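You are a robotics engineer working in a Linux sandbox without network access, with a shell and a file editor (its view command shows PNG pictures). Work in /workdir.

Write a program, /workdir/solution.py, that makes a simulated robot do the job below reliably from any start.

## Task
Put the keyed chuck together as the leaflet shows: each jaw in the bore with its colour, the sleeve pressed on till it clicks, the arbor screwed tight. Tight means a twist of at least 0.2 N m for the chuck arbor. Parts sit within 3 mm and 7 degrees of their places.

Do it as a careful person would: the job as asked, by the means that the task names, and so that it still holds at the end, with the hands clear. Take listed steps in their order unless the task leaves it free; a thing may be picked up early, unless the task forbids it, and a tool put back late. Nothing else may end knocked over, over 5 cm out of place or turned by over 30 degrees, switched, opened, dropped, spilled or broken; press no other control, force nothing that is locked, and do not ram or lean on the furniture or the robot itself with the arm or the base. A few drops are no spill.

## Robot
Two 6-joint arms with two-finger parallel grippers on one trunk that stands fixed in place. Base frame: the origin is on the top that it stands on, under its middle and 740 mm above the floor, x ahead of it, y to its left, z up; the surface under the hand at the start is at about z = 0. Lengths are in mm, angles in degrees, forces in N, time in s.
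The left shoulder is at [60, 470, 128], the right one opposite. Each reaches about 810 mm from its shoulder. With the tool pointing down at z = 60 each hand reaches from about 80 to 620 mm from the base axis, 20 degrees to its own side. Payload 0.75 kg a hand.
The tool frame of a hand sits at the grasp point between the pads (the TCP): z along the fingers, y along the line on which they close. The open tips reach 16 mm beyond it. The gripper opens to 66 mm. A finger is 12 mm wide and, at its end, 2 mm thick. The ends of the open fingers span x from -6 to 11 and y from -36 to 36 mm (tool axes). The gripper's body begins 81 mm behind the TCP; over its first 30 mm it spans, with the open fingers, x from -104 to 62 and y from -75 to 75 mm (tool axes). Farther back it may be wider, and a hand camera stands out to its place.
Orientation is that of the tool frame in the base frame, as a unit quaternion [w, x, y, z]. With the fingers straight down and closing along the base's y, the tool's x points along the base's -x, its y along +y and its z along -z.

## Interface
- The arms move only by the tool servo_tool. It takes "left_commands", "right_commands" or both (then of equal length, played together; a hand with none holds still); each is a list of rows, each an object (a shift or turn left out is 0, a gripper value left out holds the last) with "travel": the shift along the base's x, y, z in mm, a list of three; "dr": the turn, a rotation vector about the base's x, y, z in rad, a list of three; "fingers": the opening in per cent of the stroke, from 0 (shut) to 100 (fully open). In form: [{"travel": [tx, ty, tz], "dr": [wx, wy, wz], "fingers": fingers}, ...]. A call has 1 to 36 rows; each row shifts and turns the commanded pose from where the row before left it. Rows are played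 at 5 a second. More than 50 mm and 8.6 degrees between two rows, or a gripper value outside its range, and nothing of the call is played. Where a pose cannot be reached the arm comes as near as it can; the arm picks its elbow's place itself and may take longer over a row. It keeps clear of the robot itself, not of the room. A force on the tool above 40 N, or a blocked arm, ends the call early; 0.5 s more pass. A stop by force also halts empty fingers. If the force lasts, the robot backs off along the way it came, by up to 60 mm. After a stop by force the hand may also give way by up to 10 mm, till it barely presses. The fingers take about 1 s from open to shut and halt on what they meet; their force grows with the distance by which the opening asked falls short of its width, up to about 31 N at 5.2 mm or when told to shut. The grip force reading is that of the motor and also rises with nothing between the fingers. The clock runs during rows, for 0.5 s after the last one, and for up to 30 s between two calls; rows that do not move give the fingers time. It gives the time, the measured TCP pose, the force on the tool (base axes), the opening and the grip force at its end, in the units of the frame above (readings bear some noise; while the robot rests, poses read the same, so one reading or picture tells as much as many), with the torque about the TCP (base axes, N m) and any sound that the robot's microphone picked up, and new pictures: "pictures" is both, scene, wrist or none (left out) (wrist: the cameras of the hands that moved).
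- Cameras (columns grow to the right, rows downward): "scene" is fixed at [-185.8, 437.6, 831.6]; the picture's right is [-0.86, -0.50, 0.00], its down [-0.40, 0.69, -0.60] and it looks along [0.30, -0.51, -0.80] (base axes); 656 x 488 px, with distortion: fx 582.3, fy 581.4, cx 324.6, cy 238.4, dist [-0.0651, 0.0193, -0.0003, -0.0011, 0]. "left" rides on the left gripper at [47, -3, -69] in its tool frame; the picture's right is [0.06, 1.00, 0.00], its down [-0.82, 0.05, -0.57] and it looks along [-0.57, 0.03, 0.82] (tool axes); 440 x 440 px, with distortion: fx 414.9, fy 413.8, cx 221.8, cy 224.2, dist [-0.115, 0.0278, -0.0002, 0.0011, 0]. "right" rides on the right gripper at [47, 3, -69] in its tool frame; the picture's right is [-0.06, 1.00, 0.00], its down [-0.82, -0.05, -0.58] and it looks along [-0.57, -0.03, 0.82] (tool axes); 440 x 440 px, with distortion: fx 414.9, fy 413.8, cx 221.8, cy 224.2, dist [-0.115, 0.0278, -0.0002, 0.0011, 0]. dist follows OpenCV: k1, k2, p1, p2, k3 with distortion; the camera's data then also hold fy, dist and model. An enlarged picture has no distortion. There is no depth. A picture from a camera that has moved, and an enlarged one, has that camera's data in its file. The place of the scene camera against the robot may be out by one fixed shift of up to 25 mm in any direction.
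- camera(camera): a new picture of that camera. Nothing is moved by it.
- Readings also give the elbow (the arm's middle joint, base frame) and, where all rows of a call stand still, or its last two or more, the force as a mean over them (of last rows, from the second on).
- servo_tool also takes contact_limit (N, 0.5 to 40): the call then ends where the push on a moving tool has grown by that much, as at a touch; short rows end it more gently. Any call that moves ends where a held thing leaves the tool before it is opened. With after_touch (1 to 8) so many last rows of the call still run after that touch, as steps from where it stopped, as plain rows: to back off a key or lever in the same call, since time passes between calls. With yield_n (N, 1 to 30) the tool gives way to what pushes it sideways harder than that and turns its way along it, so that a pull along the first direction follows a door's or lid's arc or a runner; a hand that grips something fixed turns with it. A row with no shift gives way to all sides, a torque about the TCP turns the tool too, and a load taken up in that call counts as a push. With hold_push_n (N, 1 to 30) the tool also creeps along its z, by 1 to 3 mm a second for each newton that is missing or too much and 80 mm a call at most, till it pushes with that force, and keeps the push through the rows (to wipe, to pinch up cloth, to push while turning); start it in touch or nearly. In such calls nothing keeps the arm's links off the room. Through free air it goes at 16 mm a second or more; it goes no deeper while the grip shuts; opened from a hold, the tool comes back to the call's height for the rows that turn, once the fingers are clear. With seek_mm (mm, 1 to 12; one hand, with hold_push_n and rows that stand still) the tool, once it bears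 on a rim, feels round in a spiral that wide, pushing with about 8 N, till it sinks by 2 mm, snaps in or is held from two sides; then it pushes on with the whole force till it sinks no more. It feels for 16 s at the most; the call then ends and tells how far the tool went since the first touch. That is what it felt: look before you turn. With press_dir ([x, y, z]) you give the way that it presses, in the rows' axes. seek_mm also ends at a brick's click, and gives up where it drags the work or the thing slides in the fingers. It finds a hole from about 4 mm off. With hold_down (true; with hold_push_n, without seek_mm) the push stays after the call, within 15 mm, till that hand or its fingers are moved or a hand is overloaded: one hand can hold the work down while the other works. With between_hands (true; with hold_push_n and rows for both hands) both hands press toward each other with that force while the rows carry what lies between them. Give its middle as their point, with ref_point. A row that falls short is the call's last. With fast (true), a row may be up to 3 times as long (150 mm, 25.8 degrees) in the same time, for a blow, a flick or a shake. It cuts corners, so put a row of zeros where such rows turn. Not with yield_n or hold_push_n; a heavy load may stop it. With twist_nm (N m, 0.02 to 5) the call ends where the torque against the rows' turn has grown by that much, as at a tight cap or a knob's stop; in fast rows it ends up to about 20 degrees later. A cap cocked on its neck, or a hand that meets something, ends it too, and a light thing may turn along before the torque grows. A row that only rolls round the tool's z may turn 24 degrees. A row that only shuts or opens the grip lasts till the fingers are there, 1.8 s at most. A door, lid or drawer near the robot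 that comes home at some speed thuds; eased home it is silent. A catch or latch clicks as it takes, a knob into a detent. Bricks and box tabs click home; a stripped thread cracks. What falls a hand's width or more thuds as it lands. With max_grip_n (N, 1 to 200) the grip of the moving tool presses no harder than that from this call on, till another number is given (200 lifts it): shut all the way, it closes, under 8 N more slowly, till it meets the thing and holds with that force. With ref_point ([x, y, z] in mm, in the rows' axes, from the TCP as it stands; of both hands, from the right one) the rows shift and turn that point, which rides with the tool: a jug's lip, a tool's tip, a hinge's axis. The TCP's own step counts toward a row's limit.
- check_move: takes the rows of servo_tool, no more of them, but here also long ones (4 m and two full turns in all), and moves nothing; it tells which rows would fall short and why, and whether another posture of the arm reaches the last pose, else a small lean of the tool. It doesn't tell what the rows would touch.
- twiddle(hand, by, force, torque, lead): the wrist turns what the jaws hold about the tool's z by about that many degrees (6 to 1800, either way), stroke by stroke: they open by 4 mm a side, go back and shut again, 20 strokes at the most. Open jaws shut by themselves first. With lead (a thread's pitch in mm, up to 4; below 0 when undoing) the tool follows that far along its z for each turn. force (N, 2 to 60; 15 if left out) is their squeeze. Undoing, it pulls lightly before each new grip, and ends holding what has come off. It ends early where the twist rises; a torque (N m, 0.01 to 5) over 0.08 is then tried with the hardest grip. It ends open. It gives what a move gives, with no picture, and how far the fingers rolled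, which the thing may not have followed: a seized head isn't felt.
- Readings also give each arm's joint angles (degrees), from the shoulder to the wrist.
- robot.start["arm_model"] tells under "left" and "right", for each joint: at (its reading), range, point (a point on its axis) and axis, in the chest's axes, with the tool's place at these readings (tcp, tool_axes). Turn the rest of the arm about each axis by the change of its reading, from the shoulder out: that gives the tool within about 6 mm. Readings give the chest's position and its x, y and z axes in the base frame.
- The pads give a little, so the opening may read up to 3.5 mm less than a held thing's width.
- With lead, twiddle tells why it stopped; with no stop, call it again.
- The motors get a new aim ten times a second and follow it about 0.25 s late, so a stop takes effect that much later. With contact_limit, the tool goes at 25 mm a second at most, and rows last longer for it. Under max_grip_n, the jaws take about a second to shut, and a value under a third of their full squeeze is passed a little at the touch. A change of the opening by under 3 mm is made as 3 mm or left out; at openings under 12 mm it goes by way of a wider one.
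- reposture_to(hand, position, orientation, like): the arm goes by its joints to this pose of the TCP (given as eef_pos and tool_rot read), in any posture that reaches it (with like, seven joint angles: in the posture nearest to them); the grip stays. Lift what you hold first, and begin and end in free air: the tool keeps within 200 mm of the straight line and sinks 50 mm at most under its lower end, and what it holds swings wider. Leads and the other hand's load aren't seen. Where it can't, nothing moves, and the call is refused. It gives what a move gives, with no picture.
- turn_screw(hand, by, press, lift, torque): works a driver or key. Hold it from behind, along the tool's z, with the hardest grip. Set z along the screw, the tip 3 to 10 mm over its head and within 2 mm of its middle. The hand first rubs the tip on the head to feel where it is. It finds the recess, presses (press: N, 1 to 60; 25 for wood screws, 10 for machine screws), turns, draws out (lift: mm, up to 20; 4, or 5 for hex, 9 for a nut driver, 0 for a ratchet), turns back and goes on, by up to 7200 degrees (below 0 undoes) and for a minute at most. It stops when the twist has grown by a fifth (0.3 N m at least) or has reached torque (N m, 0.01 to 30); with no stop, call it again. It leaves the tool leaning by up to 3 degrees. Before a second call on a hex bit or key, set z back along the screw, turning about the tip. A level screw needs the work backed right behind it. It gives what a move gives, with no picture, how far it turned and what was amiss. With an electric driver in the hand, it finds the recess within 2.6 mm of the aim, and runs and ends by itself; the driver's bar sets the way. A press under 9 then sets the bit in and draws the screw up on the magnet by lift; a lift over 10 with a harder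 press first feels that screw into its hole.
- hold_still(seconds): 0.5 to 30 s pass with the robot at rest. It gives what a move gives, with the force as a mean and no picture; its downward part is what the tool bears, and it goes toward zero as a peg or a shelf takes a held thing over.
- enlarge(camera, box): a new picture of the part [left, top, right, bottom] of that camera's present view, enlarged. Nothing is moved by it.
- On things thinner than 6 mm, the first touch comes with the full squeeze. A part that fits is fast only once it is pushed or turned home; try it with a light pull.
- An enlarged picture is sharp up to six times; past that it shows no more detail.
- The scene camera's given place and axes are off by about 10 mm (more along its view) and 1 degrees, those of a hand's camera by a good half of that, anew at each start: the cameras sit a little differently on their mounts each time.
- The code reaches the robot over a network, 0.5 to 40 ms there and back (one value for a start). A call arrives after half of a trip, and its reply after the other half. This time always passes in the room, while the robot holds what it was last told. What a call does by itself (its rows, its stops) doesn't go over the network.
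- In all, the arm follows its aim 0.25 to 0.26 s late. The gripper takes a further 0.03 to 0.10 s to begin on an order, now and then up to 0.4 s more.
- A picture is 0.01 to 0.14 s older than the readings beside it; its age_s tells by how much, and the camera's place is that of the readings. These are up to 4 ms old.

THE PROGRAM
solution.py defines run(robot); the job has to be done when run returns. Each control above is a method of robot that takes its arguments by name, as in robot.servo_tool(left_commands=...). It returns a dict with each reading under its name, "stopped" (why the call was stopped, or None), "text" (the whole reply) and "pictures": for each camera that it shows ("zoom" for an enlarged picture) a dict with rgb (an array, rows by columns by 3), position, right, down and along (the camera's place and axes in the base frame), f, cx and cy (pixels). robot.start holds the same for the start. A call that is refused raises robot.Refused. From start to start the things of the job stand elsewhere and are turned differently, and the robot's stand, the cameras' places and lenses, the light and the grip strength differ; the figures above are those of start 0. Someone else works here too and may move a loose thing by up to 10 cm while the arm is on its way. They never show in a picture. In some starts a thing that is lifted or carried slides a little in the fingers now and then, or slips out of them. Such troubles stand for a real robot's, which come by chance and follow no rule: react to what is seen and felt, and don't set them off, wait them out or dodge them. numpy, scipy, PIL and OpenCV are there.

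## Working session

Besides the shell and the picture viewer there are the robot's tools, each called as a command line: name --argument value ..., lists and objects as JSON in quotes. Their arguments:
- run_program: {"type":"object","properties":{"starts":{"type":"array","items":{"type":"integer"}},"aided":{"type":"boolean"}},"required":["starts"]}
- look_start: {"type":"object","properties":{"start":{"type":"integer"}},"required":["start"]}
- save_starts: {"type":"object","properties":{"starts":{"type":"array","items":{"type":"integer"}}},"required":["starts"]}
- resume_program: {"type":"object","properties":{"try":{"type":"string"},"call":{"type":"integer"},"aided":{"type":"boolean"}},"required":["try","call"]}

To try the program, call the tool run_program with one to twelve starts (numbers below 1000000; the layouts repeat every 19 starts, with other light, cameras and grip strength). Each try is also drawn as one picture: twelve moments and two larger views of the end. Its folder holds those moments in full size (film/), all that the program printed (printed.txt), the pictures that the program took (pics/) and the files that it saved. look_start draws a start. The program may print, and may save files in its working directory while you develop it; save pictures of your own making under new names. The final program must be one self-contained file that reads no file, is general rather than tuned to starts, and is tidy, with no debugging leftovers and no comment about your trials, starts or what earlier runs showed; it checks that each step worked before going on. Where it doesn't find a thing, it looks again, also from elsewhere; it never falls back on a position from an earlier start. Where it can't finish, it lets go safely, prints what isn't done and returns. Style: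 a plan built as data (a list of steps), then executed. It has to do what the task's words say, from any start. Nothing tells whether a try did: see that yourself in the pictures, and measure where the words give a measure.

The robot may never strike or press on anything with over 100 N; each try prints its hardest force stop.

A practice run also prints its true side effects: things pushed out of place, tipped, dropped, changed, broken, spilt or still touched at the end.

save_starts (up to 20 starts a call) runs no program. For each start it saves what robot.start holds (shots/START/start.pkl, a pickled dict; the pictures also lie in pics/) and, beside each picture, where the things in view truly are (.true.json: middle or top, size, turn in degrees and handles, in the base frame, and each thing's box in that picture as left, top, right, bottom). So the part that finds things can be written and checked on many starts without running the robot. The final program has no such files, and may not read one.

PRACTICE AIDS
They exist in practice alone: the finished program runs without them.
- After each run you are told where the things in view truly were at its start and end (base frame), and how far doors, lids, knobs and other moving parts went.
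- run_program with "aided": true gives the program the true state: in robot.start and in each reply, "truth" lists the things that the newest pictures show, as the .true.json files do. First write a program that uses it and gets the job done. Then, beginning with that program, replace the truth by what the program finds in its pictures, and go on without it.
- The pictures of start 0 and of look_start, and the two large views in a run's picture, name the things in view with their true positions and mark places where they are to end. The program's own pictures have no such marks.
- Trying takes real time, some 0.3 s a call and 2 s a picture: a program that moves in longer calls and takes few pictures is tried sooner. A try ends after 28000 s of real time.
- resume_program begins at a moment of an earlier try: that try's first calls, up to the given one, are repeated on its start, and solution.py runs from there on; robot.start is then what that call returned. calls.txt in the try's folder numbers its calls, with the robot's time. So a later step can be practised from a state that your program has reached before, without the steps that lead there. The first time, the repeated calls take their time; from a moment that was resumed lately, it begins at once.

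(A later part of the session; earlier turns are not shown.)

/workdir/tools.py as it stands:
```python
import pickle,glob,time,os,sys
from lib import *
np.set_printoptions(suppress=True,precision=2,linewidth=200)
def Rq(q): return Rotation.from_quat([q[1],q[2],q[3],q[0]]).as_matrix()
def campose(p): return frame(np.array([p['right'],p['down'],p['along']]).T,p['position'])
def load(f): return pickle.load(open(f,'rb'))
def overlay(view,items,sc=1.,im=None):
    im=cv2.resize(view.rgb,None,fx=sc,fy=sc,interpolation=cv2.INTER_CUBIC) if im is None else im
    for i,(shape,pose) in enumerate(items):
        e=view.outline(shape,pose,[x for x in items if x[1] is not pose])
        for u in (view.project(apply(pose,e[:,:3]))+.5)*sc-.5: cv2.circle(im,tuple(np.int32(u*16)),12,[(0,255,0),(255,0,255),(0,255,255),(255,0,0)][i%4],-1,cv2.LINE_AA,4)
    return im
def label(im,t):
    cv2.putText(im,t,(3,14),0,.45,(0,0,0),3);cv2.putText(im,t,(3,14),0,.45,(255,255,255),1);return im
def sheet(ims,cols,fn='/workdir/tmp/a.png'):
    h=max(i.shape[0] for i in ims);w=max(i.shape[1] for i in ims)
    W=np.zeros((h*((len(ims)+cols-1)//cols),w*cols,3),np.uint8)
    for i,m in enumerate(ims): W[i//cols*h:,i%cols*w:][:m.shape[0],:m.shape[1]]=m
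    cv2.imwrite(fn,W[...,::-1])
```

```bash
cd /workdir; cat src/f_hand.py; cat s; cat devrun.py | head -120
```

```text
# ---------------------------------------------------------------- one arm with its gripper and camera

STROKE = 66
REAR_ROOM = {'left': 190, 'right': 114}
DOWN = frame(np.diag([-1., 1, -1]))


class Trouble(Exception):
    """Something did not go as planned; the step is taken up again from what is seen."""


def read_pose(reply, name):
    w, x, y, z = reply[name + '_tool_rot']
    return frame(Rotation.from_quat([x, y, z, w]).as_matrix(), reply[name + '_eef_pos'])


def camera_pose(picture):
    axes = np.array([picture['right'], picture['down'], picture['along']]).T
    return frame(Rotation.from_matrix(axes).as_matrix(), picture['position'])


def row_between(a, b, count=1):
    """The row that, played so many times, takes the tool from one pose to the other."""
    return {'travel': ((b - a)[:3, 3] / count).tolist(), 'dr': (rotvec(b @ inv(a)) / count).tolist()}


class Hand:
    """Works in true poses of the grip, whose frame is tied to the fingertips as the camera sees them.

    A moving joint trails its command by the friction band; `slack` is how far it trails now.
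    """
    SPRINGS, BAND = np.radians([260, 260, 300, 55, 55, 30]), np.array([.15, .64, .3, .2, .22, .15])
    SAG = np.array([0, .1, .09, .3, .1, 0])

    def __init__(self, robot, name, sounds):
        self.robot, self.name, self.side, self.sounds = robot, name, SIDES[name], sounds
        mount = inv(read_pose(robot.start, name)) @ camera_pose(robot.start['pictures'][name])
        self.model, self.eye = ArmModel(self.side, mount), mount
        self.slack, self.held, self.hold, self.balks = np.zeros(6), None, None, []
        self.read(robot.start)

    def read(self, reply):
        self.q = joints_for(self.side, read_pose(reply, self.name))
        self.width, self.reply = reply[self.name + '_width'], reply
        self.gripping, self.propped = reply[self.name + '_grip_force'] > 2.5, reply[self.name + '_contact_force'][2] > 11

    def listen(self, reply):
        """Notes the sounds of the sleeve, which snaps on and pops off."""
        self.sounds.extend(re.findall(r'\b(?:snap|pop)\b', reply['text'].lower()))

    @property
    def pose(self):
        return self.pose_at(self.q)

    def pose_at(self, q):
        return self.model.camera(q) @ inv(self.eye)

    def joints(self, pose):
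        return self.model.readings(pose @ self.eye, exact=pose.ndim == 2)

    def margin(self, q):
        """How many degrees keep the joints from their limits, and the upper arm from the wall behind it."""
        rear = -UPPER_ARM[2] * np.sin(np.radians(q[..., :2])).prod(-1)
        return np.minimum(joint_margin(q), (REAR_ROOM[self.name] - rear) / 4)

    def reachable(self, pose):
        """The pose, leant about the fingertips as little as it takes to keep the joints within their ranges."""
        tips = apply(pose, 12 * Z)
        poses = np.array([turn(axis, lean, tips) @ pose for lean in range(9) for axis in (Y, self.side * -X, -Y, self.side * X)])
        return poses[(self.margin(self.joints(poses)) > -.6).argmax()]

    def misgivings(self, q):
        """A cost for joint angles near those at which something went wrong."""
        return sum(3 * ramp(np.abs(q - balk).max(-1), 22, 6) for balk in self.balks)

    def slopes(self, point):
        """Turn (rad) and shift of a point of the grip, per degree of each joint."""
        _, frames, axes = chain(self.side, self.q)
        return twists(shift(apply(self.pose, point)), axes, frames[:, :3, 3])

    def order(self, q):
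        """The tool pose to be commanded for the arm to sag to these joint angles."""
        return chain(self.side, q - self.SAG * weight_torques(self.side, q))[0]

    def may_go(self, pose, width):
        """Whether the robot lets the hand come to a pose from behind, or would keep it off the arm's base."""
        if norm((pose[:3, 3] - shoulder(self.side))[:2]) > 200:
            return True
        if abs(self.width - width) > 3:
            self.spread(width)
        behind = self.joints(pose @ shift(0, 0, -40))
        poses = [self.order(q) for q in (*np.linspace(self.q, behind, 4), self.joints(pose))]
        rows = [row_between(a, b) for a, b in zip(poses, poses[1:])]
        return 'fall short' not in self.robot.check_move(**{self.name + '_commands': rows})['text']

    def send(self, commands, fingers=None, **options):
        """Plays joint commands as rows; tells whether all of them were played."""
        rows, last = [], self.order(self.q + self.slack)
        for command in commands:
            pose = self.order(command)
            distance, degrees = gap(pose, last)
            count = 1 + int(max(distance / 49, degrees / 8.4))
            rows += count * [row_between(last, pose, count)]
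            last = pose
        if fingers is not None:
            rows[:1] = [{**(rows[0] if rows else {}), 'fingers': float(np.clip(100 * fingers / STROKE, 0, 100))}]
        aim = commands[-1] if len(commands) else self.q + self.slack
        for first in range(0, len(rows), 36):
            self.read(self.robot.servo_tool(**{self.name + '_commands': rows[first:first + 36]}, pictures='none', **options))
            self.listen(self.reply)
            if self.reply['stopped'] or 'out of reach' in self.reply['text']:
                self.slack = np.zeros(6)
                return False
        self.slack = aim - self.q
        return True

    def play(self, path, pace=35, touching=False, push=None, **options):
        """Follows joint waypoints at `pace` mm a row, allowing for friction. Unless `touching`, the way is to be free.

        `push` is a (force, point of the grip) that builds up on the way.
        """
        steps, start = [self.q], self.q
        if self.margin(np.array(path)).min() < min(-1.6, self.margin(self.q) - .5):
            raise Trouble('a pose is out of reach')
        for goal in path:
            distance, degrees = gap(chain(self.side, steps[-1])[0], chain(self.side, goal)[0])
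            count = 1 + int(max(distance, degrees * 5, np.abs(goal - steps[-1]).max() * 5) / pace)
            steps += list(np.linspace(steps[-1], goal, count + 1)[1:])
        if pace > 10 and len(steps) > 2:
            steps[-1:] = [goal + share * (steps[-2] - goal) for share in (.4, .12, 0)]
        lead, turned, commands = np.zeros(6), self.q, []
        load = np.zeros(6) if push is None else np.degrees(self.slopes(push[1])[3:].T @ push[0]) / 1000 / self.SPRINGS
        for i, q in enumerate(steps[1:], 1):
            moving = np.abs(q - turned) > .04
            lead, turned = np.where(moving, np.sign(q - turned) * self.BAND, lead), np.where(moving, q, turned)
            commands.append(q + lead + load * i / (len(steps) - 1))
        whole = self.send(commands + commands[-1:] * 2 + [goal + load], **options)
        if not touching:
            if not whole:
                self.balks.append(goal)
                raise Trouble('the %s arm was stopped: %s' % (self.name, self.reply['stopped'] or 'out of reach'))
            if not self.propped:
                self.slack = np.clip(self.slack, -self.BAND, self.BAND) / 2 * (np.abs(self.q - start).max() < 3)
        return whole

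    def straight(self, *poses, step=8):
        """Joint waypoints along straight lines from here through the poses."""
        path, last = [], self.pose
        for pose in poses:
            count = 1 + int(max(gap(pose, last)) / step)
            path += [self.joints(blend(last, pose, k / count)) for k in range(1, count + 1)]
            last = pose
        return path

    def miss(self, pose, point):
        return apply(pose, point) - apply(self.pose, point)

    def settle(self, pose, point=(0, 0, 10), within=.6, tries=9, weights=(1, 1, .5)):
        """Nudges the joints till a point of the grip is where the pose puts it; returns how far off it stays.

        A joint that moves at all slips by a little more or less than asked, so as few are moved as will do.
        A hand that comes no nearer is held up by something, and stops pushing.
        """
        scale, offs, strain = np.r_[np.degrees([.45] * 3), weights], [0, 0], np.zeros(6)
        for left in range(tries, -1, -1):
            error = scale * np.r_[rotvec(pose @ inv(self.pose)), self.miss(pose, point)]
            offs.append(norm(error[3:]))
            if self.propped or min(offs[-3:]) > max(2.5, .6 * offs[-3]) or norm(self.slopes(point)[3:] @ strain) > 3.5:
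                self.slack += strain
                self.relax()
                break
            if not left or offs[-1] < within * (1 if left > 3 else 1.5) and norm(error[:3]) < .75:
                break
            options, slopes = [], scale[:, None] * self.slopes(point)
            for moved in itertools.islice(itertools.product((0, 1), repeat=6), 1, None):
                some = slopes * moved
                step = np.linalg.solve(some.T @ some + .03 * np.eye(6), some.T @ error)
                options.append((np.sum((error - some @ step) ** 2) + np.sum((.16 * some) ** 2), step.tolist()))
            goal = self.q + min(options)[1]
            self.play([goal], pace=9)
            strain += goal - self.q - self.slack
        return offs[-1]

    def relax(self):
        """Takes off whatever push is left."""
        self.send([self.q])

    def take(self, part, grasp, hold):
        self.held, self.grasp, self.hold, self.first_hold, self.clarity = part, grasp, hold, hold, 0

    def lost_hold(self):
        return not self.gripping or self.width < max(self.grasp.width - 5, .8)

    def spread(self, width):
        self.send([], fingers=width, max_grip_n=200)

    def squeeze(self, force):
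        self.send([], fingers=0, max_grip_n=force)

    def look(self):
        return self.view_in(self.robot.camera(camera=self.name), self.name)

    def enlarge(self, view, point, radius):
        """An enlarged view of what lies round a point in the present one."""
        half = min(view.focal[0] * radius / norm(point - view.pose[:3, 3]), 150)
        middle = np.clip(view.project(point), half, view.size - 1 - half)
        return self.view_in(self.robot.enlarge(camera=self.name, box=np.int32([*(middle - half), *(middle + half)]).tolist()), 'zoom')

    def view_in(self, reply, name):
        self.listen(reply)
        picture = reply['pictures'][name]
        view = View(picture, None)
        view.hand, view.picture, view.width = self, picture, self.width
        view.q = joints_for(self.side, camera_pose(picture) @ inv(self.model.mount))
        return self.place_view(view)

    def place_view(self, view):
        """Sets a view's pose and covers by what is now known of the arm."""
        view.grip = self.pose_at(view.q)
        view.pose, view.covers = view.grip @ self.eye, [(fingers_shape(view.width), view.grip)]
        return view
#!/bin/bash
# s RUN : key lines
for d in runs/$1*; do echo "== $d"; grep -n "${2:-STEP\|TROUBLE\|MOVE\|ASTRAY\|!!\|orbit\|nut yaw\|pressed\|screwed\|slide_in\|end real\|Error}" $d/out.txt | cut -c1-${W:-200}; done
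"dev wrapper: tracing, overlays, checkpoints"
import sys,os,time,pickle,traceback,re
sys.path.insert(0,'/workdir')
import lib
from tools import *
T0=time.time()
class S: f=None;calls=0;nv=0;robot=None;truth=None;clock=0;job=None;cpu=0
def log(*a):
    print(f'[{S.calls} {S.clock:.0f}s]',*[f'{x:.2f}' if isinstance(x,float) else x for x in a],file=S.f,flush=True)
class Tap:
    def __init__(s,robot): s.r=robot;s.start=robot.start;s.Refused=robot.Refused
    def __getattr__(s,k):
        f=getattr(s.r,k)
        def g(**kw):
            r=f(**kw);S.calls+=1;S.clock=r.get('clock',S.clock)
            if r.get('truth'): S.truth=r['truth']
            if k not in('camera','enlarge'):
                x=[l[:260] for l in r['text'].split('\n') if not re.match('(left_|right_|chest|clock|right joints|left joints|stops so far|stopped in)',l)]
                if x or r['stopped']: log('  !!',r['stopped'] or '',*x)
            return r
        return g
def tr(name,truth=None): return [t for t in (truth or S.truth or []) if name in t['name']]
def pp(p): return f'{p[:3,3].round(1)} t{angle(p[:3,2],Z):.0f}@{heading(p[:3,2]):.0f} x{heading(p[:3,0]):.0f}' if p is not None else 'None'
def gp(p): return f'{p[:3,3].round(1)} lean{angle(p[:3,2],-Z):.0f}@{heading(-p[:3,2]):.0f} y{heading(p[:3,1]):.0f}'
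def tb(t):
    b=tr('chuck body')
    if not b: return str(t['centre'])
    return f"{apply(turn(Z,-b[0]['yaw']),np.array(t['centre'])-np.r_[b[0]['centre'][:2],0]).round(1)} y{wrap(t['yaw']-b[0]['yaw']):.0f} t{t.get('tilt',0):.0f}"
def wrapm(cls,name,after=None,before=None):
    f=getattr(cls,name)
    def g(*a,**k):
        if before: before(*a,**k)
        r=f(*a,**k)
        if after: after(r,*a,**k)
        return r
    setattr(cls,name,g)
def nm(shape):
    for n in('BODY','HALF','SLEEVE','RING','ARBOR','LEAFLET','JAW_BOARD','SLEEVE_BOARD'):
        v=getattr(lib,n)
        if v.reach==shape.reach and len(v.curves)==len(shape.curves): return n
    return 'JAW' if shape.skin else 'FING'
def keep(view,*a,**k):
    S.nv+=1;view.n=S.nv;view.call=S.calls
    pickle.dump(dict(pic=view.picture,q=view.q,hand=view.hand.name,width=view.width,pose=view.pose,grip=view.grip,truth=S.truth,call=S.calls),open(f'v{S.nv:03d}.pkl','wb'))
FITS=[];SENDS=[]
def fitted(m,views,shape,pose,*a,**k):
    who=sys._getframe(2).f_code.co_name
    if who.startswith('find') or who[0]=='<' or who=='scan': return
    if who=='fit_hold' and sys._getframe(3).f_code.co_name!='see_hold': return
    note(m,views,shape,pose,who)
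def note(m,views,shape,pose,who):
    d=apply(m.pose,shape.middle)-apply(pose,shape.middle)
    log(f'   fit {who} {nm(shape)} v{[getattr(v,'n',0) for v in views]} sh{m.share:.2f} p{m.paint:.2f} n{m.count} d{d.round(1)} r{np.degrees(rotvec(m.pose@inv(pose))).round(1)}')
    for v in views: FITS.append((v.n,nm(shape),inv(v.pose)@m.pose,who))
    pickle.dump(FITS,open('fits.pkl','wb'))
def found(ms,chart,shape,poses,covers,merit,*a,**k):
    views=chart.views
    log('   found',nm(shape),*[f'{merit(m):.2f} {apply(m.pose,shape.middle).round()} t{angle(m.pose[:3,2],Z):.0f};' for m in ms[:3]])
    if ms:
        for v in views: FITS.append((v.n,nm(shape),inv(v.pose)@ms[0].pose,'find'))
        pickle.dump(FITS,open('fits.pkl','wb'))
def split(r,views,ring,covers):
    log('   split',float(r));pickle.dump(([(v.picture,v.pose,v.width,v.grip) for v in views],ring,S.job.world.body,S.truth),open(f'split{S.calls}.pkl','wb'))
def install():
    wrapm(lib.Hand,'view_in',keep);wrapm(lib,'split_turn',split);wrapm(lib,'fit',fitted);wrapm(lib,'find_part',found)
    wrapm(lib,'find_flat',lambda m,views,shape,*a:log('flat',nm(shape),m.share,pp(m.pose)))
    wrapm(lib,'find_fingers',lambda r,p,mount,w:log('fingers',r[1],step_of(r[0]@inv(mount))*[57,57,57,1,1,1]))
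    wrapm(lib,'find_body',lambda m,v,*a:log('   find_body',v.n,m and f'{m.share:.2f} {pp(m.pose)}'))
    wrapm(lib.Calibration,'surprise',lambda r,*a:log('   surprise',r) if r>4 else 0)
    wrapm(lib.Calibration,'new_place',lambda r,c,p:log('   new place',r,pp(p)))
    def b(h,pose,point=(0,0,10),*a,**k): S.m0=h.miss(pose,point);S.c0=S.calls
    wrapm(lib.Hand,'settle',lambda r,h,pose,point=(0,0,10),*a,**k:log('   settle',S.m0.round(1),'->',h.miss(pose,point).round(1),f'{gap(pose,h.pose)[1]:.1f}deg in',S.calls-S.c0),b)
    wrapm(lib.Hand,'squeeze',lambda r,h,f:log('   squeezed',h.width,h.reply[h.name+'_grip_force'],gp(h.pose),'q',h.q.round()))
    for n in [n for n in vars(lib.Job) if n[0]!='_' and n not in('go','park','look_at','overviews','see_body','see_hold','find_leaflet','update','withdraw','nearest_hands','clicked','hand_at_chuck','sweep','body_covers','sight_body','aim','present','approach','examine','slide_in','check_board','stroke','put_back')]:
        wrapm(lib.Job,n,None,lambda j,*a,n=n,**k:log(n,*[getattr(x,'name','') for x in a],f'cpu{time.process_time():.0f}'))
    def sb(h,commands,*a,**k): S.q0=h.q.copy();S.u0=h.slack.copy()
    def sa(r,h,commands,*a,**k):
        if len(commands):
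            SENDS.append(dict(h=h.name,q0=S.q0,u0=S.u0,cmd=np.array(commands),q=h.q.copy(),ok=r,who=sys._getframe(3).f_code.co_name,call=S.calls,J=np.delete(h.reply[h.name+'_joint angles'],2),P=lib.read_pose(h.reply,h.name),F=h.reply[h.name+'_contact_force'],T=h.reply[h.name+'_ft_torque']));pickle.dump(SENDS,open('sends.pkl','wb'))
    wrapm(lib.Hand,'send',sa,sb)
    wrapm(lib.Job,'slide_in',lambda r,j,h,near,home,f,*a:log('   slide_in',r,h.miss(home,h.hold[:3,3]).round(1),f'{gap(home,h.pose)[1]:.1f}deg'))
    def T(self,*a): Exception.__init__(self,*a);log('TROUBLE',*a)
    lib.Trouble.__init__=T
    def stepwrap(step):
        def action(job,*a):
            log('STEP',step.name,f'real{time.time()-T0:.0f}');checkpoint(job,str(S.calls))
            try: getattr(job,step.action.__name__)(*a)
            except lib.Trouble: raise
            except Exception: log('Error',traceback.format_exc());raise
        return step._replace(action=action)
    lib.PLAN[:]=[stepwrap(s) for s in lib.PLAN]
    def mv(m,w,hs,part,*a): m and log('   MOVE',f'{m.cost:.1f}',m.hand.name,gp(m.grip),'w',m.grasp.width,'rest',m.rests and pp(m.rests[0]),'from',pp(part.pose))
    wrapm(lib,'best_move',mv)
    wrapm(lib,'choose_nut_seats',lambda r,w,h:log('   nut yaw',heading(w.halves()[0].seats[0][:3,0])))
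    wrapm(lib,'best_orbit',lambda r,w,hs,c,*a:log('   orbit',r[0].name,gp(c@r[1][0]),'..',gp(c@r[1][-1])))
    wrapm(lib.Job,'inspect',lambda r,j,*ps,**k:[log('   ASTRAY',p.name,*map(float,p.astray()),pp(p.on_body),'true',*[tb(t) for t in tr(TN[p.name])]) for p in ps])
    wrapm(lib.Hand,'take',lambda r,h,*a:setattr(S,'fh',h.first_hold))
    wrapm(lib.Job,'see_hold',lambda r,j,h,v:h.first_hold is not getattr(S,'fh',0) and (log('   NEWHOLD',*map(float,gap(h.first_hold,getattr(S,'fh',h.hold)))),setattr(S,'fh',h.first_hold)))
    wrapm(lib.Job,'read_nut',lambda r,j:log('   NUT',*map(float,r)))
    wrapm(lib.Job,'press',lambda r,*a:log('   pressed',a[0].sounds))
    wrapm(lib.Job,'screw',lambda r,*a:log('   screwed',r))
    wrapm(lib.Job,'__init__',lambda r,j,*a:setattr(S,'job',j))
def begin(robot):
    S.f=open('out.txt','w');S.truth=S.truth0=robot.start.get('truth');install();S.robot=Tap(robot);return S.robot
class P(pickle.Pickler):
    def persistent_id(s,o):
        if o is S.robot: return 'robot'
        for n in('BODY','HALF','SLEEVE','RING','ARBOR','LEAFLET','JAW_BOARD','SLEEVE_BOARD'):
            if o is getattr(lib,n): return n
    def reducer_override(s,o):
        if isinstance(o,lib.View): return mkview,({k:v for k,v in vars(o).items() if k not in('tone','facing','paints','hand')},),{'hand':o.hand}
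        if isinstance(o,lib.Lathe): return lib.Lathe,(o.profile,o.cut)
        return NotImplemented
def mkview(d):
    v=lib.View(d['picture'],d['pose']);v.__dict__.update(d);return v
class AnyGrasp:
    def __new__(c,*a): return lib.Grasp(*a) if len(a)==len(lib.Grasp._fields) else lib.Grasp(*[None]*len(lib.Grasp._fields))
class U(pickle.Unpickler):
    def find_class(s,m,n):
        if n=='Grasp': return AnyGrasp
```

```bash
cd /workdir; ls runs/071_start131 | head -30; head -c 5000 runs/071_start131/out.txt
```

```text
calls.txt
ck_0.pkl
ck_112.pkl
ck_146.pkl
ck_182.pkl
ck_2.pkl
ck_216.pkl
ck_234.pkl
ck_290.pkl
ck_317.pkl
ck_336.pkl
ck_342.pkl
ck_395.pkl
ck_4.pkl
ck_416.pkl
ck_457.pkl
ck_478.pkl
ck_483.pkl
ck_543.pkl
ck_55.pkl
ck_6.pkl
ck_8.pkl
ck_81.pkl
film
film.png
fits.pkl
out.txt
pics
printed.txt
sends.pkl
[0 0s] STEP survey of the table real2
[0 0s] CHECKPOINT 0
[0 0s] survey cpu3
[0 0s] TROUBLE a pose is out of reach
[0 0s] recover  cpu3
[2 4s] STEP survey of the table real6
[2 4s] CHECKPOINT 2
[2 4s] survey cpu4
[2 4s] TROUBLE a pose is out of reach
[2 4s] recover  cpu4
[4 6s] STEP survey of the table real8
[4 6s] CHECKPOINT 4
[4 6s] survey cpu5
[4 6s] TROUBLE a pose is out of reach
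[4 6s] recover  cpu6
[6 9s] STEP survey of the table real12
[6 9s] CHECKPOINT 6
[6 9s] survey cpu7
[6 9s] TROUBLE a pose is out of reach
[6 9s] recover  cpu7
[8 12s] STEP survey of the table real17
[8 12s] CHECKPOINT 8
[8 12s] survey cpu8
[20 34s] fingers 0.87 [-0.02  0.01  0.02 -2.75  0.26  7.05]
[20 34s] measure   cpu8
[20 34s]    find_body 5 0.81 [135.4 -10.   14.1] t3@-9 x-46
[20 34s]    new place 0 [135.4 -10.   14.1] t3@-9 x-46
[20 34s]    fit see_body BODY v[5] sh0.81 p0.99 n536 d[-0.  0.  0.] r[ 0.  0. -0.]
[20 34s] flat LEAFLET 0.48 [382.3  -7.2  -0.3] t0@-95 x-97
[22 41s]    fit see_body BODY v[6] sh0.82 p0.98 n502 d[-2.7 -4.   3.5] r[-1.   0.3  0.2]
[22 41s]    fit see_body BODY v[6] sh0.82 p0.98 n502 d[-0.1 -0.1  0.1] r[-0.1  0.   0. ]
[24 47s]    fit see_body BODY v[7] sh0.84 p0.96 n496 d[-1.5  3.8 -2.5] r[-0.1 -0.7 -0.3]
[24 47s]    fit see_body BODY v[7] sh0.84 p0.96 n496 d[-0.1  0.1 -0.2] r[-0. -0. -0.]
[26 50s]    fit see_body BODY v[8] sh0.76 p0.97 n527 d[-0.3 -0.7  0.5] r[ 0.4 -0.4 -0.1]
[26 50s]    fit see_body BODY v[8] sh0.75 p0.99 n526 d[ 0.  -0.1  0. ] r[ 0. -0.  0.]
[28 55s]    fit see_body BODY v[9] sh0.73 p0.98 n484 d[-1.   0.7 -1. ] r[ 0.  -0.4  0.1]
[28 55s]    fit see_body BODY v[9] sh0.73 p0.98 n484 d[-0. -0. -0.] r[-0. -0. -0.]
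[28 55s] find_board left cpu13
[28 55s] flat JAW_BOARD 0.79 [ 92.9 187.2   0.5] t0@-172 x-95
[28 55s]    new place 1 [ 92.9 187.2   0.5] t0@-172 x-95
[39 74s] fingers 0.87 [-0.02 -0.05  0.08 -2.51  6.14  4.23]
[39 74s] measure   cpu16
[39 74s]    find_body 14 0.80 [126.1 -31.4  13.9] t4@-22 x-42
[39 74s]    new place 2 [126.1 -31.4  13.9] t4@-22 x-42
[39 74s]    fit see_body BODY v[14] sh0.79 p0.99 n530 d[-0.1  0.   0. ] r[0. 0. 0.]
[39 74s] flat LEAFLET 0.72 [376.3 -72.9   0.9] t0@88 x-95
[41 83s]    fit see_body BODY v[15] sh0.80 p0.98 n495 d[2.7 1.3 0.2] r[-0.6 -0.1  0.3]
[41 83s]    fit see_body BODY v[15] sh0.79 p0.98 n495 d[ 0.1 -0.1 -0. ] r[-0.1  0.   0. ]
[43 86s]    fit see_body BODY v[16] sh0.80 p0.98 n514 d[-2.   1.8 -0.6] r[0.1 0.4 0.2]
[43 86s]    fit see_body BODY v[16] sh0.80 p0.98 n513 d[-0.1  0.1 -0.1] r[0. 0. 0.]
[45 92s]    fit see_body BODY v[17] sh0.77 p0.91 n515 d[-0.4 -1.  -0.3] r[ 0.1 -0.2 -0.2]
[45 92s]    fit see_body BODY v[17] sh0.77 p0.91 n515 d[-0. -0. -0.] r[ 0. -0. -0.]
[47 95s]    fit see_body BODY v[18] sh0.85 p0.95 n484 d[-0.4 -0.5 -1. ] r[-0.2 -0.3 -0.2]
[47 95s]    fit see_body BODY v[18] sh0.85 p0.95 n484 d[-0.1 -0.1 -0.2] r[-0. -0. -0.]
[47 95s] find_board right cpu23
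[47 95s] flat SLEEVE_BOARD 0.93 [ 111.1 -251.8    0.6] t0@20 x-77
[47 95s]    new place 3 [ 111.1 -251.8    0.6] t0@20 x-77
[47 95s] measure  cpu26
[47 95s] seek_body  cpu26
[49 102s]    find_body 19 0.79 [153.  -30.2  -0.5] t0@-82 x-44
[49 102s]    new place 4 [153.  -30.2  -0.5] t0@-82 x-44
[49 102s]    fit see_body BODY v[19] sh0.79 p0.97 n530 d[-0.   0.1 -0.1] r[0. 0. 0.]
[49 102s] flat LEAFLET 0.89 [370.9 -89.8   3. ] t0@104 x-96
[52 116s]    fit see_body BODY v[20] sh0.77 p0.98 n487 d[2.7 8.3 0.8] r[-0.2  0.2  2. ]
[52 116s]    fit see_body BODY v[20] sh0.77 p0.98 n485 d[-0.   0.2  0.2] r[-0.  0.  0.]
[55 124s]    fit see_body BODY v[21] sh0.83 p0.98 n506 d[ 0.1 -0.2  0.2] r[-0.1  0.1  0.4]
[55 124s]    fit see_body BODY v[21] sh0.82 p0.98 n506 d[ 0.  -0.1  0.1] r[-0.  0.  0.]
[55 124s] flat LEAFLET 0.95 [362.9 -99.3  -1.3] t0@69 x-96
[55 124s] STEP search for the parts real139
[55 124s] CHECKPOINT 55
[55 124s] find_parts cpu36
[55 124s] scan left   cpu36
[68 147s]    fit check_board JAW_BOARD v[22, 23, 24, 25, 26, 27] sh0.71 p0.50 n851 d[-0.3 -0.2 -0. ] r[ 0. -0. -0.]
[68 147s]    found JAW 0.75 [137. 234.  36.] t0; 0.16 [ 86. 363.   6.] t90; 0.04 [129. 374.  20.] t117;
[68 147s]    found JAW 0.72 [131. 179.  36.] t0; 0.16 [ -4. 286.   7.] t80; 0.11 [-25. 263.  22.] t110;
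[68 147s]    found JAW 0.73 [125. 125.  36.] t1; 0.05 [137. 142.  20.] t78; 0.02 [122. 100.  18.] t77;
[68 147s]    found HALF 0.63 [183. 291.   4.] t1; 0.46 [  4. 255.  12.] t5; 0.28 [  4. 266.   5.] t172;
[68 147s]    found HALF 0.46 [  4. 255.  12.] t5; 0.36 [ 12. 249.  13.] t3; 0.28 [  4. 266.   5.] t172;
[68 147s]    found HALF 0.46 [  4. 255.  12.] t5; 0.33 [ 12. 248.  13.] t3; 0.30 [  7. 267.  13.] t168;
[68 147s] scan right   cpu88
[81 194s]    fit check_board SLEEVE_BOARD v[28, 29, 30, 31, 32, 33] sh0.88 p0.50 n775 d[-0.2  0.1  0.1] r[-0.  -0.   0.1]
[81 194s]    found SLEEVE 0.73 [ 112. -210.   29.] t0; 0.20 [ 122. -408.   30.] t88; 0.12 [157. -72.  33.] t91;
[81 194s]    found RING 0.73 [  80. -304.   20.] t1; 0.14 [ 157. -249.   19.] t3; 0.11 [  78. -312.   22.] t3;
[81 194s]    found
```

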